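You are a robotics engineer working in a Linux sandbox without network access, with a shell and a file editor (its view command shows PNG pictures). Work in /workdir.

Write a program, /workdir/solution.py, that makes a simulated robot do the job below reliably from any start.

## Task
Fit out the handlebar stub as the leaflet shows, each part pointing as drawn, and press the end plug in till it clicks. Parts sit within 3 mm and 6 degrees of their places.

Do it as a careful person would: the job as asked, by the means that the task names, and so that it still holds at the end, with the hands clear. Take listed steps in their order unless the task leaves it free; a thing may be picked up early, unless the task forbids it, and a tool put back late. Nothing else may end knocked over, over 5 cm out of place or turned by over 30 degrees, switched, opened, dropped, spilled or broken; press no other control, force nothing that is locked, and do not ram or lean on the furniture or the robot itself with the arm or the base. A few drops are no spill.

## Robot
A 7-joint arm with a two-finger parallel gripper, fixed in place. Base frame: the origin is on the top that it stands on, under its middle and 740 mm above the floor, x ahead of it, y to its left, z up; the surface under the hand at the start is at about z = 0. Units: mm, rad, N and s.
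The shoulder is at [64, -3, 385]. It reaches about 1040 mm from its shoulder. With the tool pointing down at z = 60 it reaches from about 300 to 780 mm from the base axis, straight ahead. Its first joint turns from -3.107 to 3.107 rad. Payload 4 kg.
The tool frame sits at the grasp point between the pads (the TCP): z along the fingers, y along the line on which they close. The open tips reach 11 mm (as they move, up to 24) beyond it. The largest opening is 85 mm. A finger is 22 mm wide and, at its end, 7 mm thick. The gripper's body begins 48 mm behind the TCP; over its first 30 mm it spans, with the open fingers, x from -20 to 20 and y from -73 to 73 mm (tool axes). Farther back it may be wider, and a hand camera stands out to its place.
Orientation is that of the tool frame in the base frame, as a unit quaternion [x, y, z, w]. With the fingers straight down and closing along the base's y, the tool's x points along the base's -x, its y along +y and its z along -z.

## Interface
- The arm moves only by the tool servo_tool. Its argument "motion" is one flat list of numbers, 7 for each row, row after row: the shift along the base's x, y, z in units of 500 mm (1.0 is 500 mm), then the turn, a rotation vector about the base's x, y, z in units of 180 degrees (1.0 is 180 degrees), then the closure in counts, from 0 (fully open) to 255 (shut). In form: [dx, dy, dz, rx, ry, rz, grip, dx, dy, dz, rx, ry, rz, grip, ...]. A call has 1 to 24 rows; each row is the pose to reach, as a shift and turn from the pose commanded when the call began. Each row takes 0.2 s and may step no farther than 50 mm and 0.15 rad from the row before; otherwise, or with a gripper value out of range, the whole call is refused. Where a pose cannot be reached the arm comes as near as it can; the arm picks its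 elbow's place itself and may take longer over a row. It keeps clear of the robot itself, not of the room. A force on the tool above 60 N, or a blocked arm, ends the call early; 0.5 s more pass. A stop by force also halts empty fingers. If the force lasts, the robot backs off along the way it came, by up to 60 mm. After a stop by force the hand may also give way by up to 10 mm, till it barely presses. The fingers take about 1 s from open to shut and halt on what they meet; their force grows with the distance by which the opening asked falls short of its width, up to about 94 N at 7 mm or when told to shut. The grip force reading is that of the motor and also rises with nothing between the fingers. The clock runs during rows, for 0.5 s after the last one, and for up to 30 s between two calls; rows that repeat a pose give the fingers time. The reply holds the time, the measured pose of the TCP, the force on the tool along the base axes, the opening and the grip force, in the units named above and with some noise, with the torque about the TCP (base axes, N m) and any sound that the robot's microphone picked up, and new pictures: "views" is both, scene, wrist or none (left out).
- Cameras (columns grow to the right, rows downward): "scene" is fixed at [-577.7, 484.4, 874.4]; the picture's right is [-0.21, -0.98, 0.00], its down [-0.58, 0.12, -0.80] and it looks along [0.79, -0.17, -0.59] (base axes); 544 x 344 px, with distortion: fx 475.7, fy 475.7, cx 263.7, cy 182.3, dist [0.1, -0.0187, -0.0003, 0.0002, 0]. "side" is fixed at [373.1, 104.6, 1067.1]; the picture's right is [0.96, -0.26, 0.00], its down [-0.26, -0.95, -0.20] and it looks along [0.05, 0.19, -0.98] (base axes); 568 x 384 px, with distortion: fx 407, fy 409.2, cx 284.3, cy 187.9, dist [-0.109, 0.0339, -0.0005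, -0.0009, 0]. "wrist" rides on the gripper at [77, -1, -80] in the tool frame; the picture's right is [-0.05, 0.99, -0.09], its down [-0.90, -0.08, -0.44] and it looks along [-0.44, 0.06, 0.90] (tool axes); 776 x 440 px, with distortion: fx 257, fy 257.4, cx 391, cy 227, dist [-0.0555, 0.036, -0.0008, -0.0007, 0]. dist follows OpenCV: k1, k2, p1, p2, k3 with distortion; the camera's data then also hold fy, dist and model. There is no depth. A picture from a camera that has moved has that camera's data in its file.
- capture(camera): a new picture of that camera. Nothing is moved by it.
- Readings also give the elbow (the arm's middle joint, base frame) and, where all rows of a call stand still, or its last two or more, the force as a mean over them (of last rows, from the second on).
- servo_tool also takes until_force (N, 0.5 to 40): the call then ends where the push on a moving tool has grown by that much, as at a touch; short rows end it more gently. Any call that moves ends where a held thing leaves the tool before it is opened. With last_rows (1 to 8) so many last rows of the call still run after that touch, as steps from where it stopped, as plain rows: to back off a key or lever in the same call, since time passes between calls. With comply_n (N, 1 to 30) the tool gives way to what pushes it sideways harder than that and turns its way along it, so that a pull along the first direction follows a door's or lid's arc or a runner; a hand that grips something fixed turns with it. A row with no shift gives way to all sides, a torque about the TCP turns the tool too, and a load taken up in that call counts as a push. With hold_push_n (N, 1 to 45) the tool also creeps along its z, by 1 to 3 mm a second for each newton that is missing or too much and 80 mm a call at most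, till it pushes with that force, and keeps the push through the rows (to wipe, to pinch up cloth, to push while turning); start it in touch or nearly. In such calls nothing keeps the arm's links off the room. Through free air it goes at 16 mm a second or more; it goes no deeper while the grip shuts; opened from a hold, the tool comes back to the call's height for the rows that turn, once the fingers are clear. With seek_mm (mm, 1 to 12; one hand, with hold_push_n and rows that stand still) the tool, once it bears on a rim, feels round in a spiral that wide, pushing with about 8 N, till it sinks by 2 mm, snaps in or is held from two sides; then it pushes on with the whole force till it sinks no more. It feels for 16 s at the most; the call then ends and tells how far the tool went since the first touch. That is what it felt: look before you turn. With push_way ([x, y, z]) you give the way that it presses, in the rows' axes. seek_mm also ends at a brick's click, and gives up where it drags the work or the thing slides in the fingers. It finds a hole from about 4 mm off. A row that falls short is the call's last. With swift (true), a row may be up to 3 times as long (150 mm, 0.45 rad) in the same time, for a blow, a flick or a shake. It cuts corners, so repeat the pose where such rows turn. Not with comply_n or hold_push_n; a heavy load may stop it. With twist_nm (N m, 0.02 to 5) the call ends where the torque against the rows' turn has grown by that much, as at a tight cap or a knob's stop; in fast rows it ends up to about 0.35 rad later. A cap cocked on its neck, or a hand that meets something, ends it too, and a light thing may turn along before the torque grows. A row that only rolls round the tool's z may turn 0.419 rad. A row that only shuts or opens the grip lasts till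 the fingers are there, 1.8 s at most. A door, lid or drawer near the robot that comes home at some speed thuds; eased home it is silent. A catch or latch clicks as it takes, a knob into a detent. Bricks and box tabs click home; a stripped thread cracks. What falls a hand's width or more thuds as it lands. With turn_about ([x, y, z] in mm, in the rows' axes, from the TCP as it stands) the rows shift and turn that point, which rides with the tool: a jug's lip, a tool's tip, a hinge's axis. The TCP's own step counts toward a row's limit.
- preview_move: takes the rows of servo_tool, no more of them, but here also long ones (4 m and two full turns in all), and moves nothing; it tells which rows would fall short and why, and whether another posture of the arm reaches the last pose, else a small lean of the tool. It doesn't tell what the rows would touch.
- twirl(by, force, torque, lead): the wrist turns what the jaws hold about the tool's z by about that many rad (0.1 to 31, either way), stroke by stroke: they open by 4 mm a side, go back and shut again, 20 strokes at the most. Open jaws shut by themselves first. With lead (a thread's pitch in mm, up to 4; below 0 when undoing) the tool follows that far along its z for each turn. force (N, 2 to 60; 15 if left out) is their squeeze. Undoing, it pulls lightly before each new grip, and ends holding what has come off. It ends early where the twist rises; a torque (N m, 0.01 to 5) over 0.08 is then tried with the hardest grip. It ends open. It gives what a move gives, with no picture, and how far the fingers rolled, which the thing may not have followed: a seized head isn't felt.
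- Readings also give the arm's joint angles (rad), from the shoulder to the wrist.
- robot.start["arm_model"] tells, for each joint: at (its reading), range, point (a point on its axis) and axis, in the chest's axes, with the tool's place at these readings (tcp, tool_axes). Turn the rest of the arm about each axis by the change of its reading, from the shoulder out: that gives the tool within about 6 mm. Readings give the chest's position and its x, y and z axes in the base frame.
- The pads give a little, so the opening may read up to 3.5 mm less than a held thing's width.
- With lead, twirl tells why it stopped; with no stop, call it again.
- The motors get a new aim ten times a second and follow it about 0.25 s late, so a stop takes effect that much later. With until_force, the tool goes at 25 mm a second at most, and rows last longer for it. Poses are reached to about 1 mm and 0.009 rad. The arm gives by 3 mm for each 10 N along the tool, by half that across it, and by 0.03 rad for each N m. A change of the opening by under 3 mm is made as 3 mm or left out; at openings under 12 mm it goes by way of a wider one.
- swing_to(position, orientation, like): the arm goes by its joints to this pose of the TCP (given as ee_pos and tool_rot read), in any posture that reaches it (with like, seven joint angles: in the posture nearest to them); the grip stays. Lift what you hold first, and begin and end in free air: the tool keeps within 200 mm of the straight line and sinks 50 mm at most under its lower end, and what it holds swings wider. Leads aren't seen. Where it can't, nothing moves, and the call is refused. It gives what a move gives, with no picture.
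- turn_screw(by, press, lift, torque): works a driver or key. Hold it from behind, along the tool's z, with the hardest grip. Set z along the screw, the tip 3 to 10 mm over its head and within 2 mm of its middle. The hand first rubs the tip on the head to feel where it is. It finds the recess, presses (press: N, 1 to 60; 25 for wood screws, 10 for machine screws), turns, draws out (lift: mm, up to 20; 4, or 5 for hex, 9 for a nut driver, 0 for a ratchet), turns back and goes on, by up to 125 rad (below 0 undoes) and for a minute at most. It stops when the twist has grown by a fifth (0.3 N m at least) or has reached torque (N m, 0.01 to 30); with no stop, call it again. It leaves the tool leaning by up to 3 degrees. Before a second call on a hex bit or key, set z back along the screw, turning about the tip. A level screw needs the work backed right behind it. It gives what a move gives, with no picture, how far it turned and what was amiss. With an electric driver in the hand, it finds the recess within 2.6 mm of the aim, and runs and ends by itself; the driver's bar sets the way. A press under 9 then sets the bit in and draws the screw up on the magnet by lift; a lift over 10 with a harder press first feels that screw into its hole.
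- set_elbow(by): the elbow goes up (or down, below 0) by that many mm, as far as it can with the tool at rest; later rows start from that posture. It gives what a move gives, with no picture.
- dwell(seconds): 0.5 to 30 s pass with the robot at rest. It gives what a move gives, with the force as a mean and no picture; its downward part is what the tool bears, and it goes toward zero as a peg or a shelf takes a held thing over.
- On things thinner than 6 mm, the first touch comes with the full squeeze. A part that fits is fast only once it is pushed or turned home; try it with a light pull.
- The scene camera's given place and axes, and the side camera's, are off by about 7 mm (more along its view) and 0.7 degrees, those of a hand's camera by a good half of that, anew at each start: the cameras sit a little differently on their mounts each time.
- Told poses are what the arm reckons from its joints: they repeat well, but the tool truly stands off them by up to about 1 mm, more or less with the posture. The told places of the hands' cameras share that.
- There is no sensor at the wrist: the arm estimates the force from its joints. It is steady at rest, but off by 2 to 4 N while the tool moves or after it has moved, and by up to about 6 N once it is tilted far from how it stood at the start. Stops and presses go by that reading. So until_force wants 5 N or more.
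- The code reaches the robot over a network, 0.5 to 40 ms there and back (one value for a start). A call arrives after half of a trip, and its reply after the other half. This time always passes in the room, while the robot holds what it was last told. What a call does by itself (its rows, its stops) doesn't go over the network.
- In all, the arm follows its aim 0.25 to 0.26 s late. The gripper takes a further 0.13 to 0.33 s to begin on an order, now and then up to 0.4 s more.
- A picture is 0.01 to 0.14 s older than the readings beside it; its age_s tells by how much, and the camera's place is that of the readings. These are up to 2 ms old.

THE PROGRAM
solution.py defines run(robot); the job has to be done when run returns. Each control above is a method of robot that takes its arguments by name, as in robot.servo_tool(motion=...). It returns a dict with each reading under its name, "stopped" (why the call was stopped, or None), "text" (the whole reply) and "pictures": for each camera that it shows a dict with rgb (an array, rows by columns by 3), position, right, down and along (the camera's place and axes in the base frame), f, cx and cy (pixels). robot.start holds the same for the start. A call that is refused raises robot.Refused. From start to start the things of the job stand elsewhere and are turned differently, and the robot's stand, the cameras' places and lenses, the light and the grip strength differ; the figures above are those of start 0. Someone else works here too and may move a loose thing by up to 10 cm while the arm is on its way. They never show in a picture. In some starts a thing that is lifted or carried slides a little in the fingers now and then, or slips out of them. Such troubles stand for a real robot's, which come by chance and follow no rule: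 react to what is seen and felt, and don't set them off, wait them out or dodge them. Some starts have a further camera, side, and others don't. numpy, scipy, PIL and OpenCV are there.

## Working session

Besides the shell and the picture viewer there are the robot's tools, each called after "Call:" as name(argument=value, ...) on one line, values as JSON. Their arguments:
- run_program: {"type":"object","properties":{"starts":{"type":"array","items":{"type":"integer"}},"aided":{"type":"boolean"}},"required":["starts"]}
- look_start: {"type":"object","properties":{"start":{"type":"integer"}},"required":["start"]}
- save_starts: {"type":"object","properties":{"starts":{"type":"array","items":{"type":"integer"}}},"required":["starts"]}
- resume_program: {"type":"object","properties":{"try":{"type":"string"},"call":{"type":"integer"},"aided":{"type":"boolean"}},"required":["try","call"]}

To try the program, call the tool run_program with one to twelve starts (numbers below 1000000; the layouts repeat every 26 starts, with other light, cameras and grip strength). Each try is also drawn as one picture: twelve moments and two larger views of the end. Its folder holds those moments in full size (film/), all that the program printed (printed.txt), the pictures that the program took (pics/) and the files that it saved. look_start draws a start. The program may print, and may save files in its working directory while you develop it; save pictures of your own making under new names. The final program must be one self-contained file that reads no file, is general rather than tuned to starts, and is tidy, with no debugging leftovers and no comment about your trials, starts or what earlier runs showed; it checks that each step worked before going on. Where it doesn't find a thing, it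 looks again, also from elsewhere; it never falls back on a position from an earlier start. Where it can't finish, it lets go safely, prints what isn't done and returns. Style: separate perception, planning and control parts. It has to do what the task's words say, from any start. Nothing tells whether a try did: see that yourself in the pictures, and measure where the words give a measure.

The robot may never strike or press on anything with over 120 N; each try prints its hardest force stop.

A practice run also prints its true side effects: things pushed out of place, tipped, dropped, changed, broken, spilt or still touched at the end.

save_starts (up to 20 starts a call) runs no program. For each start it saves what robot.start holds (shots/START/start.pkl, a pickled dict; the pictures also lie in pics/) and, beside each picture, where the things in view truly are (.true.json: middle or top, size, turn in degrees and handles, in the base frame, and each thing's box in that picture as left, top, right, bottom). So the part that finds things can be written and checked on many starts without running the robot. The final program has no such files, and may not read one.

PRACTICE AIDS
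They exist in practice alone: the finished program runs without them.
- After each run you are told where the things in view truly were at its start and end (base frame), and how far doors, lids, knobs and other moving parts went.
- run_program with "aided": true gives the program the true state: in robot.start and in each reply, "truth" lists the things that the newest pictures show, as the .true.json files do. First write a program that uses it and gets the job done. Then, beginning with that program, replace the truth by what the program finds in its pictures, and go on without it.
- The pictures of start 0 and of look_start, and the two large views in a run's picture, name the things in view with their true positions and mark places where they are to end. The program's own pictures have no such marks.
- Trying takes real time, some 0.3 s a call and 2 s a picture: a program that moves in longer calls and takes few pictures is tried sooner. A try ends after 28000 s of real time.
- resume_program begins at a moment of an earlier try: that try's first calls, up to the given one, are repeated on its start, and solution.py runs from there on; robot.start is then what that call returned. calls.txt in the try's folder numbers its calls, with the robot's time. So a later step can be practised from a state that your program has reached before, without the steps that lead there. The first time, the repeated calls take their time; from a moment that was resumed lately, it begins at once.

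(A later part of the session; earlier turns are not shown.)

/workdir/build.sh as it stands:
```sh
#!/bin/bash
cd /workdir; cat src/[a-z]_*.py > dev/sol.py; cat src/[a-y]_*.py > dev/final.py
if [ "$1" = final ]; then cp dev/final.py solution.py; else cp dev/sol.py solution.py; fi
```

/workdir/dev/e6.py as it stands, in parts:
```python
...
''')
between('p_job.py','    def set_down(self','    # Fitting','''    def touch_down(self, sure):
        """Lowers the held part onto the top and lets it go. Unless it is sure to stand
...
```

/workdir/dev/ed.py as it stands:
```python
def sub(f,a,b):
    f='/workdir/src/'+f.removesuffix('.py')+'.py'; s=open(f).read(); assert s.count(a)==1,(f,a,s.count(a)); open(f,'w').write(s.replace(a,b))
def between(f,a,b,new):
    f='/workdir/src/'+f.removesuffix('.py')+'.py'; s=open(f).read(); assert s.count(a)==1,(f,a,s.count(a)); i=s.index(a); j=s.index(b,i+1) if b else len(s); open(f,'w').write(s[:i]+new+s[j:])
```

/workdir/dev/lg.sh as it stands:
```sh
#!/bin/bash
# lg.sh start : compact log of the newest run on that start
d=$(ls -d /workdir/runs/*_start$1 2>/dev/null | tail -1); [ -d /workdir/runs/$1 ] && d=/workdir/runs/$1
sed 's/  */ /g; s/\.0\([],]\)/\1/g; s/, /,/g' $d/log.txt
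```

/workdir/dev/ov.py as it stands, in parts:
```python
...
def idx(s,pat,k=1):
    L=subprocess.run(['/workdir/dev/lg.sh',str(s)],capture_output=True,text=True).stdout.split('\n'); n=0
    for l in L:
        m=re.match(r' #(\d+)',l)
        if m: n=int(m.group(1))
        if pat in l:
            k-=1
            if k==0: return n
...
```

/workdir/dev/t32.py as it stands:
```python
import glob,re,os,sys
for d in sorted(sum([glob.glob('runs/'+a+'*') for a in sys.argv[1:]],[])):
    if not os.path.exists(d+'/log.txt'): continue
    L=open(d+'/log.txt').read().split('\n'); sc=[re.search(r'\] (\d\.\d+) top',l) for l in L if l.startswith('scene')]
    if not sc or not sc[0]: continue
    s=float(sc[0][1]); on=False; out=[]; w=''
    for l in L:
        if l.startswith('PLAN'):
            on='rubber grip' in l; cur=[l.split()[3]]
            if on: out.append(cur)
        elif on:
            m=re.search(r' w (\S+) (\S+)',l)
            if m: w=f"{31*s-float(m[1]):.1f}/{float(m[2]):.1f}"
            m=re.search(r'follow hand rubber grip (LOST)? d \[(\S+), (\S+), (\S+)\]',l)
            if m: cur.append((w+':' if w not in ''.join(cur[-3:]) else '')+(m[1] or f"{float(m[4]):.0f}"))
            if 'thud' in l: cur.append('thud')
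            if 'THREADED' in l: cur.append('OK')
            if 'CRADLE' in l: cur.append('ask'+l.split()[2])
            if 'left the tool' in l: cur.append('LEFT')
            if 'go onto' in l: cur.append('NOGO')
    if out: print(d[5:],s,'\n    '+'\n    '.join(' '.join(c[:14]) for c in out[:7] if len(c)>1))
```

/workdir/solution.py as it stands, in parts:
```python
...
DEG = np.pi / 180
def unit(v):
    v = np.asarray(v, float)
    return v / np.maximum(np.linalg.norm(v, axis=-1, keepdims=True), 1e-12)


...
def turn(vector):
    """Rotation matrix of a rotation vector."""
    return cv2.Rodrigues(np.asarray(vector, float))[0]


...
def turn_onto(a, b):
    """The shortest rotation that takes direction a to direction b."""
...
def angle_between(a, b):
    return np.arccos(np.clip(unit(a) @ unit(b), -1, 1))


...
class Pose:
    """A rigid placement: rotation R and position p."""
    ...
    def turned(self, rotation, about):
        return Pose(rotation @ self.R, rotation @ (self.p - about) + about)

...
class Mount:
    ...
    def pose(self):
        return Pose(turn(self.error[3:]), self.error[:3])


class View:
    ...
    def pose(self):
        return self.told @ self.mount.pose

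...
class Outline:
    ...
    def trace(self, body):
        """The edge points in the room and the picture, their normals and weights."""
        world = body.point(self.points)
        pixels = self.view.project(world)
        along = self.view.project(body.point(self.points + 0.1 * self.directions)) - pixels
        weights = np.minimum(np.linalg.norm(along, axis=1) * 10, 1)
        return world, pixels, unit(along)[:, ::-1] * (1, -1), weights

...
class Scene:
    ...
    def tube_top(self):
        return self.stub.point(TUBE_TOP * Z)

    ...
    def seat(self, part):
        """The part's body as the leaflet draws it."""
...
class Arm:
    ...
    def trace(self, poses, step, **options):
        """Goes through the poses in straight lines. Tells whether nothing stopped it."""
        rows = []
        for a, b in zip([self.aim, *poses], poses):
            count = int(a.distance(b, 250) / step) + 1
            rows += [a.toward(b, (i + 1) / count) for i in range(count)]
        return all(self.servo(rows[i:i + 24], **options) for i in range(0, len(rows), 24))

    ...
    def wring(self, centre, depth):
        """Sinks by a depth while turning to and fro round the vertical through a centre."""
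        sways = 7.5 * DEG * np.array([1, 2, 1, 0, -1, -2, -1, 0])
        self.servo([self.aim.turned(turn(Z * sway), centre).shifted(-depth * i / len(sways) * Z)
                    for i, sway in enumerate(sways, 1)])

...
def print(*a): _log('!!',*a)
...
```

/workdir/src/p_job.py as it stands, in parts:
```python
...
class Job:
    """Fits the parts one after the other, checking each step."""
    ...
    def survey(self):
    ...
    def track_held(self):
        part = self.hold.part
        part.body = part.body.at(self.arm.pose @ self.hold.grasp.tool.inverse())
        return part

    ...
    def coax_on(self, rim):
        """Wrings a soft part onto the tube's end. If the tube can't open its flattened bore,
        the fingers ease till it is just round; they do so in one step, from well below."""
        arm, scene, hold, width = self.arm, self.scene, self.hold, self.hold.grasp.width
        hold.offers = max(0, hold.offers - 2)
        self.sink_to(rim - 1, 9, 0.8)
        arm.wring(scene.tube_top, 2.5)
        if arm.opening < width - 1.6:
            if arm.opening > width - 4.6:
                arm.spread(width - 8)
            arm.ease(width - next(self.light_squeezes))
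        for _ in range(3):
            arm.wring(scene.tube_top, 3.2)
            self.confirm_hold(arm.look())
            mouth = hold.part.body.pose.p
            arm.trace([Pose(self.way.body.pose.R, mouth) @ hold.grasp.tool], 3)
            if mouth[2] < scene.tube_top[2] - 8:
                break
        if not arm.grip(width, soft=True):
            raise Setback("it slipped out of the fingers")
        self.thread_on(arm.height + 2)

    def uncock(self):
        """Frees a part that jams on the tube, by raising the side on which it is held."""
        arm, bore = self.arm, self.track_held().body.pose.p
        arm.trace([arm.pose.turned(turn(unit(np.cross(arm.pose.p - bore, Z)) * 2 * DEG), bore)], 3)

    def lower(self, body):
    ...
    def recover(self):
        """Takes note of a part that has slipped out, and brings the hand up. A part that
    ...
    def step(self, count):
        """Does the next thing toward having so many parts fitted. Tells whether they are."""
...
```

```bash
cd /workdir && python dev/t32.py 037; dev/lg.sh 10 | grep -n -v "locate" | sed -n '14,150p' | cut -c1-190
```

```text
037_start10 1.001 
    stub thud LEFT
    SHIFT 4.5/2.6:-0 4.5/2.2:0
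    stub 4.2/2.2:-0 4.2/1.9:-0 LEFT 1.5/1.7:-3 -0 1.5/2.1:-1 1.5/22.0:-0
037_start13 0.999 
    stub LEFT 3.9/6.5:-0 3.9/6.9:0 -0.4/46.8:-2 -0.4/47.0:-0 -0.4/46.6:0
037_start19 1.059 
    stub 5.2/1.8:0 5.2/2.5:-0 -0.3/16.6:-2 -0.3/17.3:0 -0.3/46.5:0
037_start8 1.02 
    stub 4.0/3.3:-0 -0 1.2/2.8:-2 thud LEFT 1.6/0.1:LOST
14: #14 27s swing -> [301,423,336.2] F [1,-0,1] w 85.2 0.2 
15: #15 28s servo 1r [0,0,0] -> [301.3,422.9,336.2] F [1,-0,1] w 85.2 0.0 PIC 
16: #16 31s swing -> [459,453.7,335.7] F [0,-0,-1] w 85.2 0.0 
17: #17 32s servo 1r [0,0,0] -> [458.7,453.8,335.6] F [0,-0,-1] w 85.2 0.0 PIC 
18: #18 34s swing -> [417.9,311.8,291.1] F [-1,-1,1] w 85.2 0.0 
19: #19 35s servo 1r [0,0,0] -> [417.8,312.1,290.6] F [-1,-1,1] w 85.2 0.0 PIC 
20: #20 37s swing -> [563.6,332.6,335.3] F [0,-1,0] w 85.2 0.0 
21: #21 38s servo 1r [0,0,0] -> [563.7,332.6,335.6] F [0,-1,0] w 85.2 0.1 PIC 
22: #22 41s swing -> [512.1,181.2,336] F [-1,0,-2] w 85.2 0.1 
23: #23 42s servo 1r [0,0,0] -> [512.2,181.6,335.9] F [-1,0,-1] w 85.2 0.1 PIC 
24: #24 44s swing -> [409.5,287.5,290.6] F [0,-1,0] w 85.2 0.0 
25: #25 45s servo 1r [0,0,0] -> [409.7,287.4,290.7] F [0,-1,0] w 85.2 0.0 PIC 
26: #26 47s swing -> [354.8,150.2,336.4] F [1,0,-2] w 85.2 0.0 
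27: #27 48s servo 1r [0,0,0] -> [355,150.6,335.6] F [1,0,-2] w 85.2 0.1 PIC 
36:scene [404.1,302.6,-5.2] yaw 3.9 up [0,0,1] 1.001 top 201.5 mount [0.8,2.4,0.7] 26s
37:PLAN rubber grip stub [((0,0,82),0,0,0) open 49 n2 c0.00 at [318,259,-5] tilt 0] [((0,0,82),0,0,0) open 40 n2 c0.20 at [404,303,69] tilt 0] 0.2s
38: #28 76s swing -> [317.9,259.7,363.5] F [2,-2,-1] w 85.2 0.0 
39: #29 78s servo 3r [0,0,0] -> [318,259.6,363.5] F [2,-2,-1] w 49.2 0.0 
40: #30 79s servo 5r [0,0,-76.4] -> [318.2,259.2,287] F [1,-0,-1] w 49.2 0.1 
41: #31 80s servo 1r [0,0,0] -> [318.4,259.3,286.9] F [0,-0,-1] w 49.2 0.1 PIC 
42: follow top rubber grip d [0.2,0.1,-0] rot [0,0,0] sup 0.84>0.85 | err [0.4,0.2,-1.3] yaw 0.0 tilt 0/0
43: #32 82s servo 5r [0.2,0.1,-100] -> [318,259.8,186.6] F [-0,-2,-1] w 49.2 0.0 
44: #33 82s servo 1r [0,0,0] -> [318,259.6,186.9] F [-0,-2,-1] w 49.2 0.0 PIC 
45: follow top rubber grip d [-0.1,-0,-0] rot [0,0,0] sup 0.85>0.86 | err [0.3,0.2,-1.3] yaw 0.0 tilt 0/0
46: #34 86s servo 16r [-0.1,-0,-60] 10 -> [318.1,258.8,127] F [-1,-1,0] w 49.2 0.0 
47: #35 87s servo 1r [0,0,0] -> [318.2,258.9,127.3] F [-1,-1,0] w 49.2 0.1 PIC 
48: follow top rubber grip d [-0,-0.1,-0.1] rot [0,0,0] sup 0.83>0.84 | err [0.3,0.1,-1.4] yaw 0.0 tilt 0/0
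49: #36 90s servo 11r [-0,-0.1,-40.1] 10 -> [318.3,259.3,86.5] F [-1,-1,-1] w 49.2 0.0 
50: #37 91s servo 1r [0,0,0] -> [318.1,259.2,86.6] F [-1,-1,-1] w 49.2 0.0 PIC 
51: follow top rubber grip d [0.1,-0,0] rot [0,0,0] sup 0.79>0.80 | err [0.3,0.1,-1.3] yaw 0.0 tilt 0/0
52: #38 94s servo 3r [0,0,0] -> [318.3,259.3,87] F [-1,-1,-1] w 26.5 2.4 
53: #39 98s servo 19r [0,0.2,276.4] -> [318.3,258.8,356.4] F [-1,-2,1] w 25.5 0.0 thud stopped in row 19: the held thing left the tool; the commanded pose is now the measured one 
54:!! it slipped out of the fingers
55: #40 99s servo 3r [0,0,0] -> [318.4,258.9,356] F [-1,-2,0] w 25.5 0.2 
56: #41 100s servo 3r [0,0,0] -> [318.4,258.9,355.9] F [-1,-2,0] w 22.8 0.1 
57: #42 101s servo 3r [0,0,0] -> [318.3,258.9,355.9] F [-1,-2,0] w 17.5 0.1 
58: #43 103s servo 3r [0,0,0] -> [318.2,258.8,356.2] F [-1,-2,1] w 13.5 0.1 
59: forget rubber grip
60: #44 104s servo 3r [0,0,0] -> [318.2,258.7,356.2] F [-1,-1,1] w 48.8 0.1 
61: #45 105s servo 1r [-0.1,-0.1,6.9] -> [318.3,258.9,363.4] F [-0,-2,0] w 48.8 0.0 
62: #46 107s servo 3r [0,0,0] -> [318.3,258.9,363.3] F [-0,-2,0] w 85.2 0.0 
63: #47 110s swing -> [319.8,263.9,355.5] F [-1,-1,-1] w 85.2 0.0 
64: #48 113s swing -> [320.8,268.7,348.8] F [-0,1,1] w 85.2 0.2 
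65: #49 116s swing -> [321.8,273.8,341.1] F [0,1,-0] w 85.2 0.0 
66: #50 120s swing -> [323.5,278.8,331.4] F [1,-1,1] w 85.2 0.0 
67: #51 123s swing -> [324.4,282.7,319.6] F [1,-0,0] w 85.2 0.1 
68: #52 126s swing -> [326,286.8,304.2] F [0,1,-1] w 85.2 0.0 
69: #53 127s servo 1r [0,0,0] -> [326,286.9,304.2] F [0,1,-1] w 85.2 0.1 PIC 
70: #54 130s swing -> [360.5,318.8,308.1] F [0,-1,0] w 85.2 0.1 
71: #55 132s swing -> [394.8,349.1,307.8] F [0,-1,2] w 85.2 0.0 
72: #56 135s swing -> [429.8,378.4,304.5] F [1,-1,2] w 85.2 0.0 
73: #57 136s servo 1r [0,0,0] -> [429.7,378.3,304.7] F [1,-1,2] w 85.2 0.1 PIC 
74: #58 139s swing -> [446.8,310.9,307.7] F [-1,-0,1] w 85.2 0.1 
75: #59 143s swing -> [456.7,242.4,304.9] F [-1,-0,-2] w 85.2 0.0 
76: #60 144s servo 1r [0,0,0] -> [456.7,242.5,304.6] F [-1,-0,-2] w 85.2 0.0 PIC 
77: follow stub gear shifter LOST d [0,0,0] rot [0,0,0] sup 0.09>0.09 off 0.0 -0.0 merit 0.00 | err [-16.6,143.2,20.8] yaw 1.9 tilt 0/0
78: follow stub brake lever LOST d [0,0,0] rot [0,0,0] sup 0.09>0.09 off 0.0 -0.0 merit 0.00 | err [218.7,-102.4,35.6] yaw -93.1 tilt 0/0
79: follow stub bell LOST d [0,0,0] rot [0,0,0] sup 0.07>0.07 off 0.0 -0.0 merit 0.00 | err [-264.3,-169.3,51.6] yaw 63.9 tilt 0/0
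80: follow stub lock ring LOST d [0,0,0] rot [0,0,0] sup 0.04>0.04 off 0.0 -0.0 merit 0.00 | err [-86.9,-111.4,62.9] yaw 0.0 tilt 0/0
82: forget lock ring
83: #61 148s servo 3r [0,0,0] -> [456.7,242.5,304.7] F [-1,-0,-2] w 85.2 0.0 
84: #62 151s swing -> [426.8,262.4,316] F [1,0,-2] w 85.2 0.0 
85: #63 155s swing -> [396.3,279.9,322.7] F [2,-0,-1] w 85.2 0.0 
86: #64 158s swing -> [365.7,294.4,326.3] F [-2,-0,-1] w 85.2 0.1 
87: #65 162s swing -> [333.9,306.9,325] F [-0,-2,-2] w 85.2 0.1 
88: #66 162s servo 1r [0,0,0] -> [333.9,306.9,325] F [-0,-2,-2] w 85.2 0.0 PIC 
89: #67 165s swing -> [370.4,340.6,326.6] F [1,-1,-0] w 85.2 0.2 
90: #68 168s swing -> [408.4,372.3,324.5] F [0,0,1] w 85.2 0.0 
91: #69 169s servo 1r [0,0,0] -> [408.3,372.4,324.5] F [1,0,1] w 85.2 0.1 PIC 
92: #70 172s swing -> [441.7,337.4,326.3] F [1,-1,-0] w 85.2 0.0 
93: #71 175s swing -> [474.3,298.2,324.5] F [0,-0,-0] w 85.2 0.1 
94: #72 175s servo 1r [0,0,0] -> [474.4,298.1,324.6] F [0,-0,-0] w 85.2 0.1 PIC 
95: #73 178s swing -> [437.1,265.8,326.4] F [-0,-2,-2] w 85.2 0.1 
96: #74 181s swing -> [399.9,232.5,325.3] F [-1,-1,-1] w 85.2 0.0 
97: #75 182s servo 1r [0,0,0] -> [399.9,232.6,325] F [-1,-2,-1] w 85.2 0.1 PIC 
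100:PLAN lock ring stub [((0,0,5),45,0,0) open 50 n2 c0.90 at [491,414,-5] tilt 0] [((0,0,5),45,0,0) open 41 n2 c0.20 at [404,303,59] tilt 0] 9.4s
101: #76 196s swing -> [437.7,331.3,331.2] F [1,-1,1] w 85.2 0.1 
102: #77 198s swing -> [497.4,408.4,296.6] F [1,1,1] w 85.2 0.1 
103: #78 200s servo 3r [0,0,0] -> [497.4,408.4,296.5] F [1,1,1] w 49.2 0.0 
104: #79 201s servo 4r [0,0,-76.4] -> [497.4,408.7,220] F [1,4,1] w 49.2 0.0 
105: #80 202s servo 1r [0,0,0] -> [497.6,408.7,220.5] F [1,4,1] w 49.2 0.0 PIC 
106: follow top lock ring d [-1.1,0.2,0.1] rot [0,0,0] sup 0.57>0.78 | err [-0.8,0.6,-1.2] yaw 0.0 tilt 0/0
107: #81 204s servo 4r [-1.1,0.2,-99.9] -> [496.5,408.5,120] F [1,2,1] w 49.2 0.1 
108: #82 204s servo 1r [0,0,0] -> [496.5,409,120.5] F [1,2,1] w 49.2 0.0 PIC 
109: follow top lock ring d [0.1,-0,0.2] rot [0,0,0] sup 0.77>0.78 | err [-0.7,0.6,-1] yaw 0.0 tilt 0/0
110: #83 208s servo 15r [0.1,-0,-59.8] 10 -> [496.4,408.6,60.2] F [1,3,2] w 49.2 0.0 
111: #84 209s servo 1r [0,0,0] -> [496.4,408.5,60.5] F [1,2,2] w 49.2 0.1 PIC 
112: follow top lock ring d [0.2,-0.3,0.5] rot [0,0,0] sup 0.68>0.76 | err [-0.5,0.3,-0.5] yaw 0.0 tilt 0/0
113: #85 212s servo 10r [0.2,-0.3,-39.5] 10 -> [496.6,407.9,21] F [2,0,2] w 49.2 0.0 
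114: #86 212s servo 1r [0,0,0] -> [496.7,407.9,21.3] F [2,0,1] w 49.2 0.0 PIC 
115: follow top lock ring d [0.2,-0.2,0.3] rot [0,0,0] sup 0.67>0.68 | err [-0.4,0,-0.2] yaw 0.0 tilt 0/0
116: #87 215s servo 3r [0,0,0] -> [496.7,407.9,21.4] F [2,0,2] w 32.0 43.3 
117: #88 219s servo 20r [0.2,-0.3,276.7] -> [496.8,407.8,298.1] F [0,0,-1] w 32.0 42.9 
118: #89 222s swing -> [401.2,348.8,318.4] F [-0,1,0] w 32.0 42.6 
119: #90 225s swing -> [403.8,311.7,297.2] F [-1,-1,-2] w 32.0 43.8 
120: #91 227s servo 4r [0,0,-35] -> [403.3,311.3,261.2] F [-2,-2,-2] w 32.0 43.0 
121: #92 227s servo 1r [0,0,0] -> [403.4,311.4,261.8] F [-2,-2,-2] w 32.0 43.4 PIC 
122: follow hand lock ring d [0.1,0,0.1] rot [0,-0,-0] sup 0.59>0.62 | err [-0,-0.2,0.1] yaw 0.0 tilt 0/0
123: tube [0.06,-0.2,0.07]
124: #93 229s servo 3r [0,-0.2,-29.8] -> [403.2,311.2,231.8] F [-1,-1,-2] w 32.0 43.7 
125: #94 230s servo 1r [0,0,0] -> [403.2,311.2,232] F [-1,-1,-2] w 32.0 42.9 PIC 
126: follow hand lock ring d [0.1,0,0.1] rot [0,-0,-0] sup 0.60>0.63 | err [-0.2,-0.4,0.1] yaw 0.0 tilt 0/0
127: tube [0.02,-0.09,0.06]
128: #95 231s servo 1r [-0,0.1,-0.9] -> [403.3,311.1,230.6] F [-1,-1,-2] w 32.0 42.9 
129: rim 227.0 end [403.5,311,84.8]
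130: #96 234s servo 16r [0,0,-12] 9 -> [403.6,310.7,218.7] F [-3,-2,-2] w 32.0 43.4 
131: #97 235s servo 1r [0,0,0] -> [403.6,310.7,218.8] F [-3,-2,-3] w 32.0 43.2 PIC 
132: follow hand lock ring d [0,-0,0] rot [0,-0,-0] sup 0.63>0.63 | err [0.2,0.1,-0.1] yaw 0.0 tilt 0/0
133: #98 241s servo 24r [0,0,-95.5] 12 -> [403.4,310.8,122.9] F [-1,-1,-3] w 32.0 43.3 
134: #99 243s servo 9r [0,0,-35.8] 12 -> [403.2,310.8,87.6] F [-0,-2,-3] w 32.0 43.2 
135: #100 245s servo 3r [0,0,0] -> [403.2,310.8,87.5] F [0,-1,-2] w 40.8 0.1 
136: #101 248s servo 15r [-0.3,-0.2,209.3] -> [403.1,311.2,297.1] F [-1,-1,-3] w 40.8 0.0 
137:PLAN rubber grip SHIFT [[5,0,49] w31 lean 25 open 49 n2 c0.81 at [322,256,10] tilt 90] [[5,0,49] w31 lean -65 open 49 n2 c0.01 at [566,81,-5] tilt 0] 4.6s
138: #102 255s swing -> [308.8,309,305] F [-1,-1,-4] w 40.8 0.1 
139: #103 256s servo 3r [0,0,0] -> [308.8,309,304.9] F [-1,-1,-4] w 48.8 0.1 
140: #104 258s servo 4r [0,0,-76.7] -> [308.9,308.9,227.4] F [-2,-0,-3] w 48.8 0.1 
141: #105 258s servo 1r [0,0,0] -> [309,309,227.9] F [-2,-0,-3] w 48.8 0.1 PIC 
142: follow lying rubber grip d [0.3,0.4,0.3] rot [-0.5,-0.1,0.1] sup 0.77>0.81 | err [-0.1,1.2,-0.6] yaw 0.0 tilt 90/90
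143: #106 260s servo 5r [0.2,0.6,-100.1] -> [309.1,309.6,128.3] F [-0,0,-2] w 48.8 0.1 
144: #107 261s servo 1r [0,0,0] -> [309.2,309.5,128.4] F [-0,0,-2] w 48.8 0.1 PIC 
145: follow lying rubber grip d [-0.1,-0.4,-0.2] rot [0.1,0,-0.1] sup 0.70>0.75 | err [-0.1,0.7,-0.7] yaw 0.0 tilt 90/90
146: #108 265s servo 16r [-0,-0.5,-60.1] 10 -> [309.3,309.5,67.6] F [0,-1,-1] w 48.8 0.0 
147: #109 266s servo 1r [0,0,0] -> [309.2,309.7,67.9] F [0,-1,-1] w 48.8 0.1 PIC 
148: follow lying rubber grip d [0,-0.2,0] rot [0.7,0.2,0] sup 0.61>0.74 | err [-0.1,0.5,-0] yaw 0.0 tilt 89/90
149: #110 269s servo 11r [0.1,-0.4,-39.3] 10 -> [309.1,307.8,28.8] F [-1,-2,-2] w 48.8 0.0 
150: #111 270s servo 1r [0,0,0] -> [309.1,308.2,29.1] F [-1,-2,-2] w 48.8 0.0 PIC 
151: follow lying rubber grip d [0,-0,0.3] rot [0,0,-0.1] sup 0.62>0.71 | err [-0,0.5,0.3] yaw 0.0 tilt 89/90
152: #112 272s servo 3r [0,0,0] -> [309.1,308.3,29.3] F [-1,-2,-1] w 26.5 2.5 
153: set_down [[5,0,49] w31 lean -65 open 49 n2 c0.01 at [566,81,-5] tilt 0]
154: #113 276s servo 19r [-0.2,-0.5,277.1] -> [308.9,308.6,305.9] F [0,-2,-3] w 26.5 1.7 
155: #114 279s swing -> [414.8,254.9,365.5] F [-0,-1,-2] w 26.5 2.7 
156: #115 283s swing -> [502.3,181.6,377.3] F [-1,-1,-3] w 26.5 2.6 
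157: #116 287s swing -> [565.4,98.2,325.5] F [-1,1,-4] w 26.5 2.4 
158: #117 287s servo 1r [0,0,0] -> [565.4,98.3,325.7] F [-1,0,-4] w 26.5 2.6 PIC 
159: follow hand rubber grip d [-1.7,-0.2,-0.1] rot [0,-3.2,0] sup 0.34>0.76 | err [0.6,-0.4,-1.2] yaw 0.0 tilt 3/4
160:!! it slid in the fingers
161: #118 289s servo 1r [-0.7,0,0] -> [565.4,98.3,325.6] F [-2,0,-3] w 26.5 2.7 
```

```bash
cd /workdir && dev/lg.sh 8 | grep -v "locate" | sed -n '44,85p' | cut -c1-200; echo; dev/lg.sh 10 | grep -v "locate" | tail -38 | head -30| cut -c1-200
```

```text
 #39 98s servo 1r [0,0,0] -> [393.6,207.4,91.3] F [-2,-2,1] w 49.1 0.1 PIC 
 follow top rubber grip d [0,0,0.2] rot [-0,0,-0] sup 0.77>0.78 | err [-0.5,-0,-1.1] yaw 0.0 tilt 0/0
 #40 101s servo 3r [0,0,0] -> [393.6,207.5,91.5] F [-2,-2,1] w 28.0 2.9 
 #41 105s servo 19r [0.1,0.6,280.5] -> [393.9,207.7,372.2] F [-0,-1,0] w 27.6 2.8 
 #42 108s swing -> [432.3,239.4,372] F [-0,-2,-0] w 27.6 2.9 
 #43 111s swing -> [467.7,271.2,370.9] F [-1,-3,0] w 27.6 3.1 
 #44 112s servo 3r [0,0,-35] -> [467.3,270.9,336.5] F [-1,-3,0] w 27.6 3.0 
 #45 113s servo 1r [0,0,0] -> [467.3,270.9,336.4] F [-1,-3,1] w 27.6 3.3 PIC 
 follow hand rubber grip d [-0.1,-0.2,-0] rot [0.1,-0,0] sup 0.64>0.67 | err [-1.4,-0,-1.2] yaw 0.0 tilt 0/0
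 tube [-0.06,0,0]
 #46 115s servo 3r [0.5,-0.1,-30] -> [468.4,271.3,306.6] F [-2,-1,2] w 27.6 3.1 
 #47 116s servo 1r [0,0,0] -> [468.5,271.2,306.5] F [-2,-1,2] w 27.6 3.3 PIC 
 follow hand rubber grip d [-0.1,-0.1,-0.1] rot [0,-0,0] sup 0.66>0.68 | err [-0.4,0.3,-1] yaw 0.0 tilt 0/0
 tube [0,0,0]
 #48 117s servo 1r [0.2,-0,-1.1] -> [468.4,271.1,305.5] F [-1,-2,1] w 27.6 3.5 
 rim 301.5 end [468.4,271,166.8]
 #49 119s servo 7r [0,0,-5] 9 -> [468.5,271.1,300.8] F [-1,-2,-0] w 27.6 3.2 
 #50 121s servo 8r [0,0,-2.5] -> [468.3,270.5,298.5] F [-1,-2,0] w 27.6 2.5 
 #51 122s servo 3r [0,0,0] -> [468.5,270.9,298.6] F [-1,-2,1] w 25.2 5.8 
 #52 125s servo 8r [0,0,-3.2] -> [468.3,270.7,294.7] F [-1,-3,1] w 30.4 2.8 
 #53 126s servo 1r [0,0,0] -> [468.2,270.8,294.6] F [-2,-3,1] w 30.4 2.8 PIC 
 follow hand rubber grip d [-0.6,-0.9,-1.9] rot [0.4,-4.6,0] sup 0.29>0.68 | err [-1.1,0.2,-2.2] yaw 0.0 tilt 5/5
 #54 129s servo 10r [-7.6,0.1,-0.4] -> [460.4,271.4,293.9] F [-1,-3,0] w 30.0 22.0 
 #55 130s servo 8r [0,0,-3.2] -> [460.2,270.5,293.9] F [-0,-2,1] w 30.8 0.1 thud,thud stopped in row 1: the held thing left the tool; the commanded pose is now the measured one 
 #56 131s servo 1r [0,0,0] -> [460.3,270.3,294.1] F [-0,-2,1] w 30.0 0.1 PIC 
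 follow hand rubber grip LOST d [0,0,0] rot [0,0,0] sup 0.04>0.04 | err [-1.8,0.1,181.7] yaw 0.0 tilt 0/0
!! it isn't in the fingers as it was taken
 #57 132s servo 3r [0,0,0] -> [460.3,270.3,293.9] F [-0,-2,1] w 27.2 0.0 
 #58 134s servo 3r [0,0,0] -> [460.3,270.3,293.9] F [-0,-2,1] w 23.2 0.0 
 #59 135s servo 3r [0,0,0] -> [460.3,270.3,293.8] F [-1,-2,1] w 19.2 0.1 
 #60 136s servo 3r [0,0,0] -> [460.3,270.3,293.8] F [-1,-2,1] w 14.0 0.1 
 #61 138s servo 3r [0,0,0] -> [460.2,270.3,293.8] F [-1,-2,1] w 40.0 0.1 
 #62 140s servo 6r [0,-0.2,77.6] -> [460.2,270.3,371.7] F [-1,-1,1] w 40.0 0.1 
 #63 142s servo 3r [0,0,0] -> [460.2,270.4,371.8] F [-1,-1,1] w 85.3 0.1 
 #64 145s swing -> [442.5,268.6,371.6] F [-2,-2,1] w 85.3 0.0 
 #65 148s swing -> [424.7,268.3,368.1] F [-2,-3,1] w 85.3 0.1 
 #66 151s swing -> [406.1,267.2,361.4] F [-1,-2,0] w 85.3 0.0 
 #67 154s swing -> [387.6,266.1,351] F [-2,-2,1] w 85.3 0.1 
 #68 154s servo 1r [0,0,0] -> [387.7,266.1,351] F [-2,-2,1] w 85.3 0.1 PIC 
 #69 157s swing -> [427.6,292.8,353.9] F [-0,-4,-1] w 85.3 0.1 
 #70 160s swing -> [466,318.4,353.8] F [-1,-3,1] w 85.3 0.1 
 #71 163s swing -> [503.1,343.2,351.4] F [-1,-3,0] w 85.3 0.1 

 #147 355s servo 3r [0,-0.1,-29.7] -> [404.2,302.2,298.6] F [0,0,-0] w 26.8 1.6 
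 #148 356s servo 1r [0,0,0] -> [404.3,302.4,298.9] F [0,1,-0] w 26.8 1.9 PIC 
 follow hand rubber grip d [-0.1,0,-0] rot [0,-0,-0] sup 0.69>0.71 | err [0.4,0.4,-0.6] yaw 0.0 tilt 0/0
 tube [0,0,-0]
 #149 357s servo 1r [0.1,0.2,-1] -> [404.2,302.3,297.4] F [0,0,0] w 26.8 2.3 
 rim 293.6 end [404.2,302.7,161.4]
 #150 359s servo 7r [0,0,-5] 9 -> [404.7,302.8,293.7] F [1,0,3] w 26.8 2.4 
 #151 360s servo 8r [0,0,-2.5] -> [403.7,302.7,291.7] F [0,2,2] w 26.5 2.3 stopped in row 3: the held thing left the tool; the commanded pose is now the measured one 
 #152 362s servo 3r [0,0,0] -> [403.8,302.6,291.9] F [0,1,2] w 23.5 5.0 
 #153 364s servo 8r [0,0,-3.2] -> [403.4,302.4,288.4] F [0,-0,-0] w 29.5 2.5 
 #154 365s servo 1r [0,0,0] -> [403.2,302.5,288.6] F [0,-0,-1] w 29.5 1.7 PIC 
 follow hand rubber grip d [0.6,0.2,-2.9] rot [-0.2,4.1,0] sup 0.39>0.79 | err [-0.7,0.5,-1.1] yaw 0.0 tilt 4/4
 #155 370s servo 22r [5.7,-0.1,-0.1] -> [409.2,302.1,288.5] F [0,0,0] w 30.0 2.5 
 #156 372s servo 8r [0,0,-3.2] -> [409.9,302.5,285.3] F [1,-0,-2] w 29.5 2.7 
 #157 373s servo 1r [0,0,0] -> [409.5,302.6,285.2] F [0,-1,-2] w 29.5 1.7 PIC 
 follow hand rubber grip d [-0.1,0.1,-0.1] rot [-0,-0,0] sup 0.62>0.65 | err [0.6,0.3,-0.1] yaw 0.0 tilt 0/1
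 #158 374s servo 1r [0.2,0.1,-0] -> [409.6,302.6,285.3] F [0,-1,-2] w 29.5 1.1 
 #159 376s servo 8r [0,0,-3.2] -> [409.7,302.5,282.2] F [1,-1,-1] w 29.5 2.2 
 #160 377s servo 1r [0,0,0] -> [409.8,302.4,282.2] F [1,-0,-2] w 29.5 2.1 PIC 
 follow hand rubber grip d [-0,-0,-1.3] rot [-0.1,0.6,0] sup 0.61>0.80 | err [0.3,0.2,0.2] yaw 0.0 tilt 1/1
 #161 378s servo 2r [1.1,-0.2,0.1] -> [410.5,302.2,282.2] F [0,1,-2] w 29.5 1.8 
 #162 380s servo 3r [0,0,0] -> [410.6,302.5,282.1] F [1,2,-2] w 29.5 21.0 
 #163 382s servo 8r [0,0,-6] 9 -> [411,302.5,281.1] F [1,0,-1] w 29.5 21.2 touch 
 #164 384s servo 8r [-0.3,0.1,-5] 9 -> [411.1,302.5,280.3] F [0,0,7] w 29.5 22.0 
 #165 385s servo 1r [0,0,0] -> [411.1,302.5,279.8] F [0,0,7] w 29.5 22.0 PIC 
 follow hand rubber grip d [-0.1,0.2,-0] rot [-0.1,-0.1,0] sup 0.74>0.78 | err [0.2,0.3,-0.1] yaw 0.0 tilt 0/0
 #166 386s servo 24r [0,0,-93.3] 12 -> [411.4,302.5,276.8] F [1,2,-1] w 29.5 21.8 touch 
 #167 388s servo 24r [-0.2,0,-93.6] 12 -> [411.1,302.5,276.5] F [1,-0,-0] w 30.0 24.6 touch 
 #168 389s servo 4r [-3.1,-0,0.2] -> [408.2,302.6,276.5] F [3,1,1] w 30.5 25.1 
 #169 390s servo 24r [0,0,-93.4] 12 -> [408.2,302.3,275.1] F [3,0,0] w 30.5 24.8 touch 
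```

```bash
cd /workdir && dev/lg.sh 13 | grep -v "locate" | sed -n '42,85p' | cut -c1-200; echo; dev/lg.sh 19 | grep -v "locate" | tail -24 | cut -c1-200
```

```text
 follow top rubber grip d [0.2,0.1,0.3] rot [-0,0,0] sup 0.80>0.85 | err [-0.8,-0.1,-0.7] yaw 0.0 tilt 0/0
 #37 87s servo 3r [0,0,0] -> [33,464.4,90.1] F [-0,0,1] w 27.1 6.6 stopped in row 3: the held thing left the tool; the commanded pose is now the measured one 
 #38 88s servo 3r [0,0,0] -> [33,464.4,90.1] F [-0,0,1] w 27.1 6.6 
 #39 93s servo 19r [0,0,276] -> [33.1,464.4,366.3] F [0,1,1] w 27.1 6.5 
 #40 95s swing -> [112.6,528.3,367.7] F [0,1,0] w 27.1 6.8 
 #41 97s swing -> [203.1,559.3,365.4] F [0,1,1] w 27.1 6.2 
 #42 98s servo 3r [0,0,-35] -> [203,559.1,329.9] F [-0,0,1] w 27.1 6.9 
 #43 99s servo 1r [0,0,0] -> [202.9,559.2,330.5] F [-0,0,1] w 27.1 6.5 PIC 
 follow hand rubber grip d [-0.1,-0,-0] rot [0,0,-0] sup 0.68>0.68 | err [-0.6,0,-0.3] yaw 0.0 tilt 0/0
 tube [0.01,-0.01,-0]
 #44 101s servo 3r [-0.1,-0.1,-30] -> [202.9,558.9,300.2] F [1,0,1] w 27.1 6.3 
 #45 102s servo 1r [0,0,0] -> [202.8,558.7,300.6] F [1,0,1] w 27.1 6.9 PIC 
 follow hand rubber grip d [-0,-0.1,0] rot [0,0,-0] sup 0.72>0.72 | err [-0.7,-0.5,-0.2] yaw 0.0 tilt 0/0
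 tube [-0.01,0.01,0]
 #46 103s servo 1r [0,0,-1] -> [202.9,558.7,299.3] F [0,0,2] w 27.1 6.4 
 rim 295.6 end [203,559,163.7]
 #47 105s servo 7r [0,0,-5] 9 -> [202.9,558.7,295.7] F [1,0,4] w 28.1 11.3 
 #48 108s servo 8r [0,0,-2.5] -> [202.5,558.8,291.9] F [1,0,1] w 31.4 46.4 
 #49 110s servo 8r [0,0,-3.2] -> [202.4,559.2,288.9] F [0,1,2] w 31.4 46.9 
 #50 110s servo 1r [0,0,0] -> [202.6,559.1,288.9] F [0,1,2] w 31.4 46.8 PIC 
 follow hand rubber grip d [0.2,0.3,-1.7] rot [-0.2,1.2,0] sup 0.55>0.79 | err [-1.2,-0.9,-0.3] yaw 0.0 tilt 1/0
 #51 112s servo 3r [1,1,-0.1] -> [204.2,559.9,289] F [0,0,2] w 31.4 47.3 
 #52 114s servo 8r [0,0,-3.2] -> [204.1,559.4,284.8] F [1,1,1] w 31.4 46.4 
 #53 115s servo 1r [0,0,0] -> [204,559.4,285.3] F [0,1,1] w 31.4 47.0 PIC 
 follow hand rubber grip d [-0,-0.1,-0] rot [0,-0,-0] sup 0.79>0.79 | err [-0.5,-0.9,-0.8] yaw 0.0 tilt 0/1
 #54 116s servo 1r [-0.1,-0.5,-0.4] -> [204,559.5,285.3] F [0,1,1] w 31.4 46.4 
 #55 118s servo 8r [0,0,-6] 9 -> [203.9,559.7,279.4] F [0,1,1] w 31.4 46.6 
 #56 119s servo 1r [0,0,0] -> [203.9,559.6,279.2] F [0,1,1] w 31.4 46.6 PIC 
 follow hand rubber grip d [0,0,0] rot [0,-0,-0] sup 0.79>0.79 | err [-0.6,-0.7,-0.9] yaw 0.0 tilt 0/1
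 #57 121s servo 24r [0,0,-94.6] 12 -> [203.9,559.8,263.3] F [-0,1,2] w 31.4 46.7 touch 
 #58 123s servo 24r [-0.1,-0.2,-94.4] 12 -> [203.9,559.8,262.8] F [-0,1,2] w 31.4 46.8 touch 
 #59 124s servo 4r [-2.5,-2.1,0.1] -> [201.8,558.3,262.1] F [2,5,2] w 31.4 45.8 
 #60 126s servo 24r [0,0,-93.9] 12 -> [202.1,558.2,253.7] F [1,3,1] w 31.4 46.5 touch 
 #61 131s servo 23r [-0.7,-0.5,-88.6] 12 -> [202.3,558.3,168.9] F [3,2,6] w 31.4 45.8 
 #62 132s servo 2r [-0.9,-0.6,-3.8] 12 -> [202.2,558.3,166] F [4,6,5] w 31.4 45.7 
 #63 134s servo 3r [0,0,0] -> [202.3,558.3,165.9] F [0,1,0] w 39.9 0.1 
 #64 137s servo 14r [0.9,0.6,200.5] -> [200.3,557.2,362.7] F [0,0,1] w 39.9 0.0 
 #65 138s servo 1r [2,1.1,2.9] -> [202.4,558.3,365.9] F [1,-0,1] w 39.9 0.1 
MB 484 cpu 28

 #49 114s servo 8r [0,0,-3.2] -> [484.4,261.4,301.5] F [-0,-0,0] w 32.8 16.2 
 #50 114s servo 1r [0,0,0] -> [484.4,261.5,302] F [-0,-1,0] w 33.1 16.6 PIC 
 follow hand rubber grip d [-0.2,-0,-2.2] rot [0,-3.7,-0] sup 0.36>0.61 | err [-1.7,-0.3,-1.6] yaw 0.0 tilt 4/5
 #51 117s servo 8r [-5.9,-0.3,-0.2] -> [477.9,261.8,301.4] F [-1,0,-0] w 33.1 16.2 
 #52 119s servo 8r [0,0,-3.2] -> [478.6,262,298.5] F [-0,-0,0] w 33.1 16.9 
 #53 120s servo 1r [0,0,0] -> [478.5,262,298.6] F [-0,-0,-0] w 33.1 17.3 PIC 
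 follow hand rubber grip d [-0,-0,0] rot [0,-0,0] sup 0.57>0.59 | err [-1.8,0.1,-1.8] yaw 0.0 tilt 0/1
 #54 121s servo 1r [0.1,0.3,-0] -> [478.5,262.1,298.6] F [-0,-0,-0] w 33.1 16.8 
 #55 122s servo 3r [0,0,0] -> [478.5,262.1,298.4] F [-1,0,-0] w 33.1 46.3 
 #56 125s servo 8r [0,0,-6.2] 9 -> [478.5,262,292.6] F [0,0,0] w 33.1 46.5 
 #57 125s servo 1r [0,0,0] -> [478.5,262,292.4] F [0,0,0] w 33.1 46.5 PIC 
 follow hand rubber grip d [-0.1,-0,0] rot [0,-0,0] sup 0.59>0.61 | err [-1.9,0.1,-2] yaw 0.0 tilt 0/1
 #58 128s servo 24r [0,0,-94.3] 12 -> [478.4,261.9,278.9] F [-1,-0,2] w 33.1 46.2 touch 
 #59 129s servo 24r [0.1,-0,-92.7] 12 -> [478.5,261.8,278.1] F [-2,0,1] w 33.1 46.4 touch 
 #60 130s servo 5r [3.3,0.1,0.1] -> [479.8,261.6,278.8] F [-6,-2,2] w 33.1 45.8 
 #61 132s servo 24r [0,0,-95.5] 12 -> [480.4,261.5,277.9] F [-4,0,1] w 33.1 46.5 touch 
 #62 133s servo 24r [1.2,0.3,-91.7] 12 -> [480.6,261.5,277.7] F [-5,-0,3] w 33.1 46.4 touch 
 #63 134s servo 5r [3.2,0.7,0] -> [481.1,261.7,277.8] F [-9,-2,3] w 33.1 47.3 
 #64 136s servo 24r [0,0,-95] 12 -> [482.2,262.1,275.9] F [2,1,0] w 33.1 46.9 touch 
 #65 141s servo 24r [1.4,0.1,-89.9] 12 -> [482.6,261.8,187.3] F [-2,-3,4] w 33.1 46.4 
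 #66 142s servo 3r [0.2,0,-11.2] 12 -> [482.8,261.9,175.5] F [-2,-2,3] w 33.1 46.8 
 #67 144s servo 3r [0,0,0] -> [483.4,262.5,175.4] F [-0,0,2] w 41.6 0.0 
 #68 147s servo 14r [-0.4,0.3,204] -> [483.2,262.2,380.2] F [-0,0,-1] w 42.0 0.0 
MB 484 cpu 34
```

```bash
cd /workdir && for d in runs/021_start12 runs/022_start14 runs/022_start15 runs/022_start16 runs/023_start20 runs/023_start21 runs/017_start0; do echo == $d; dev/lg.sh $(basename $d) | awk '/^PLAN rubber grip stub/{f=1} /^PLAN lock ring/{f=0} f' | awk '/ rim /{g=1} g' | grep -v tube | head -14 | cut -c1-170; done; dev/lg.sh 10 | tail -12 | cut -c1-170
```

```text
== runs/021_start12
 rim 320.1 end [402.6,501.1,178.1]
 #518 1301s servo 16r [0,0,-12] 9 -> [402.5,500.8,316.2] F [0,-2,6] w 30.0 6.9 
 #519 1303s servo 7r [0.1,0.3,-4.1] 9 -> [401.3,502.3,315.6] F [-1,-2,11] w 30.0 7.4 
 #520 1304s servo 1r [0,0,0] -> [401.3,502.3,315.6] F [-1,-2,10] w 30.0 6.7 PIC 
 follow hand rubber grip d [-0.1,-0.1,-0] rot [0.1,-0,-0] sup 0.59>0.60 | err [4,-4.8,-4.5] yaw 0.0 tilt 0/3
 #521 1307s servo 24r [0,0,-95] 12 -> [401.6,502.5,284.4] F [1,1,-2] w 32.5 24.3 touch 
 #522 1308s servo 24r [-0.3,-0.2,-91.9] 12 -> [402,502,281.6] F [-0,-0,1] w 32.5 25.5 touch 
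 #523 1310s servo 5r [2.5,-2.7,0.3] -> [403.7,500.5,282] F [-2,1,-0] w 32.5 24.8 
 #524 1311s servo 24r [0,0,-92.8] 12 -> [403.6,500.3,282] F [-1,1,-1] w 32.5 25.3 touch 
 #525 1312s servo 24r [0.8,-1,-92.9] 12 -> [403.7,500.3,282] F [-1,1,-0] w 32.5 25.8 touch 
 #526 1314s servo 5r [2.4,-2.8,0.2] -> [405.5,498.8,281.7] F [-2,3,-0] w 32.5 25.5 
 #527 1315s servo 24r [0,0,-92.8] 12 -> [405.7,498.7,281.6] F [-0,-0,0] w 32.5 25.5 touch 
 #528 1317s servo 24r [0.4,-1.1,-92.3] 12 -> [405.7,498.6,281.6] F [0,-1,1] w 32.5 25.4 touch 
 #529 1318s servo 5r [2.3,-2.9,0] -> [407.2,496.4,281] F [1,2,-1] w 32.5 25.2 
== runs/022_start14
== runs/022_start15
== runs/022_start16
== runs/023_start20
 rim 289.2 end [487.9,-99.2,159.7]
 #224 555s servo 16r [0,0,-12] 9 -> [487.8,-99.5,281] F [-1,0,0] w 29.6 21.8 
 #225 556s servo 1r [0,0,0] -> [487.7,-99.4,281.3] F [-1,-0,1] w 29.6 22.0 PIC 
 follow hand rubber grip d [-0.6,-0,-0.9] rot [-0,0.7,-0] sup 0.48>0.70 | err [-0.6,0.8,-2] yaw 0.0 tilt 1/1
 #226 562s servo 24r [0,0,-95.5] 12 -> [487.6,-99.6,185.2] F [0,-0,-1] w 29.6 22.1 
 #227 564s servo 6r [0,0,-23.9] 12 -> [488,-99.6,161.7] F [0,0,-1] w 29.6 21.4 
 #228 565s servo 3r [0,0,0] -> [488,-99.6,161.7] F [0,0,-1] w 38.9 0.0 
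 #229 568s servo 14r [0.1,-0.4,197.4] -> [487.9,-99.8,360] F [0,1,-1] w 38.9 0.1 
 #230 570s servo 3r [0,0,0] -> [488.3,-99.5,359.5] F [0,-1,-2] w 84.8 0.0 
 #231 573s swing -> [474.1,-84.5,359.6] F [1,1,-0] w 84.8 0.0 
 #232 576s swing -> [460.1,-70.9,357.7] F [-2,-1,0] w 84.8 0.1 
 #233 579s swing -> [444.7,-57.2,354.6] F [2,1,-1] w 84.8 0.1 
 #234 582s swing -> [428.5,-44.2,348.5] F [1,2,-2] w 84.8 0.0 
 #235 583s servo 1r [0,0,0] -> [428.5,-44.2,348.4] F [1,2,-2] w 84.8 0.1 PIC 
== runs/023_start21
 rim 315.9 end [400.3,534.2,174.4]
 #267 701s servo 16r [0,0,-12] 9 -> [399.9,534,307.3] F [-1,0,1] w 32.5 29.6 
 #268 701s servo 1r [0,0,0] -> [399.9,534.2,307.7] F [-1,0,0] w 32.5 30.1 PIC 
 follow hand rubber grip d [-1,0.3,-1.3] rot [-0.1,0.3,0.1] sup 0.48>0.69 | err [0.5,-0.8,-1.3] yaw 0.0 tilt 0/0
 #269 707s servo 24r [0,0,-93.3] 12 -> [400.1,534,214.2] F [-0,0,1] w 32.5 30.1 
 #270 710s servo 10r [0,0,-38.9] 12 -> [400.4,534.3,175.4] F [-2,-1,1] w 32.5 29.7 
 #271 711s servo 3r [0,0,0] -> [400.4,534.3,175.4] F [-2,-1,1] w 42.3 0.1 
 #272 715s servo 15r [0.1,0.1,210.1] -> [399.8,534.4,385] F [-1,-1,0] w 42.3 0.1 
 #273 717s servo 3r [0,0,0] -> [400,534.5,385.4] F [-1,-1,1] w 85.2 0.0 
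 #274 719s swing -> [369.1,514.7,377.5] F [-1,-1,1] w 85.2 0.0 
 #275 721s swing -> [332.9,495.5,347.9] F [-1,-2,2] w 85.2 0.0 
 #276 722s servo 1r [0,0,0] -> [332.7,495.7,348.2] F [-1,-2,2] w 85.2 0.0 PIC 
 #277 725s swing -> [359.7,537.2,350.1] F [-1,0,1] w 85.2 0.0 
 #278 728s swing -> [383.7,573.2,350.9] F [-1,-0,1] w 85.2 0.1 
== runs/017_start0
 rim 288.0 end [372.5,320.5,163.1]
 #329 808s servo 16r [0,0,-12] 9 -> [372.4,320,279.7] F [-0,-2,-1] w 28.4 1.2 
 #330 821s servo 1r [0,0,0] -> [372.5,320.1,280.3] F [-1,-2,-1] w 28.4 1.7 PIC 
 follow hand rubber grip d [-0.7,-0.5,1.3] rot [0.2,-1,8.8] sup 0.46>0.74 | err [-1.3,-0,-1.6] yaw 0.0 tilt 1/2
 #331 827s servo 24r [0,0,-93.1] 12 -> [372.9,320.5,187] F [-1,-2,-2] w 28.8 2.2 
 #332 829s servo 5r [0,0,-19.4] 12 -> [372.7,320.4,167.5] F [-0,-1,-1] w 28.8 2.2 
 #333 831s servo 8r [0,0,-3.5] 6 -> [372.7,320.2,164.6] F [-0,-1,-1] w 28.8 2.1 
 #334 832s servo 3r [0,0,0] -> [372.7,320.2,164.6] F [-0,-1,-1] w 38.4 0.1 
 #335 835s servo 13r [0.2,-0.3,194] -> [372.4,319.7,358.4] F [-0,-1,-1] w 38.4 0.0 
 #336 837s servo 3r [0,0,0] -> [372.4,319.7,358.3] F [-0,-1,-1] w 85.2 0.1 
 #337 840s swing -> [352.8,315.9,349.2] F [-1,-2,0] w 85.2 0.0 
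 #338 843s swing -> [333.3,311.4,337.4] F [-1,-1,-1] w 85.2 0.0 
 #339 846s swing -> [313.2,305.4,322.5] F [-1,-0,-0] w 85.2 0.1 
 #340 849s swing -> [293.9,298.2,304.2] F [-1,-0,-0] w 85.2 0.1 
 #166 386s servo 24r [0,0,-93.3] 12 -> [411.4,302.5,276.8] F [1,2,-1] w 29.5 21.8 touch 
 #167 388s servo 24r [-0.2,0,-93.6] 12 -> [411.1,302.5,276.5] F [1,-0,-0] w 30.0 24.6 touch 
 #168 389s servo 4r [-3.1,-0,0.2] -> [408.2,302.6,276.5] F [3,1,1] w 30.5 25.1 
 #169 390s servo 24r [0,0,-93.4] 12 -> [408.2,302.3,275.1] F [3,0,0] w 30.5 24.8 touch 
 #170 392s servo 24r [-0.1,0.1,-95.3] 12 -> [408.2,302.4,272.1] F [4,1,1] w 30.0 25.1 touch 
 #171 393s servo 24r [-0.1,0,-92.8] 12 -> [409.2,302.5,263.3] F [4,2,0] w 30.0 25.2 touch 
 #172 398s servo 24r [-1.1,-0,-95.4] 12 -> [409.7,302.5,173.6] F [5,-2,4] w 30.0 25.4 
 #173 400s servo 4r [-1.7,-0,-13.6] 12 -> [409.5,302.7,161.2] F [6,-3,4] w 30.0 25.2 
 #174 402s servo 3r [0,0,0] -> [409.5,302.7,161] F [-1,-3,1] w 39.5 0.0 
 #175 405s servo 15r [1.5,0.2,203.6] -> [405.9,302.4,362.5] F [1,1,-0] w 39.5 0.1 
 #176 406s servo 1r [3.6,0.3,1.1] -> [410.1,303.1,363.2] F [0,1,-0] w 39.5 0.1 
MB 496 cpu 63
```

```bash
cd /workdir && python - <<'E'
import sys; sys.path.insert(0,'/workdir/dev')
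from ed import *
sub('p_job.py','''            mouth = hold.part.body.pose.p
            arm.trace([Pose(self.way.body.pose.R, mouth) @ hold.grasp.tool], 3)
            if mouth[2] < scene.tube_top[2] - 8:
''','''            mouth, axis = hold.part.body.pose.p, hold.part.body.axis
            if angle_between(axis, Z) > 1.5 * DEG:
                arm.trace([arm.aim.turned(turn_onto(axis, Z), mouth)], 3)
            if mouth[2] < scene.tube_top[2] - 8:
''')
sub('p_job.py','''        """Frees a part that jams on the tube, by raising the side on which it is held."""
        arm, bore = self.arm, self.track_held().body.pose.p
        arm.trace([arm.pose.turned(turn(unit(np.cross(arm.pose.p - bore, Z)) * 2 * DEG), bore)], 3)
''','''        """Frees a part that jams on the tube: a soft one by wringing it, another by raising
        the side on which it is held."""
        arm, bore = self.arm, self.track_held().body.pose.p
        if self.hold.part.kind.soft:
            for depth in (5, 7):
                arm.wring(self.scene.tube_top, depth)
        else:
            hinge = unit(np.cross(arm.pose.p - bore, Z))
            arm.trace([arm.pose.turned(turn(hinge * 2 * DEG), bore)], 3)
''')
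E
cat > dev/x_grip.py <<'E'

def _only(self):
    self.survey(); sc=self.scene
    for p in sc.parts[:4]: sc.stack.append(p); p.body=sc.seat(p)
    self.check_stack=lambda:None
    for _ in range(8):
        try:
            self.recover()
            if len(sc.stack)<5: self.step(5)
        except Setback as e: print(e)
    self.recover()
Job.run=_only
E
./build.sh; cat dev/x_grip.py >> solution.py
```

```text
(no output)
```

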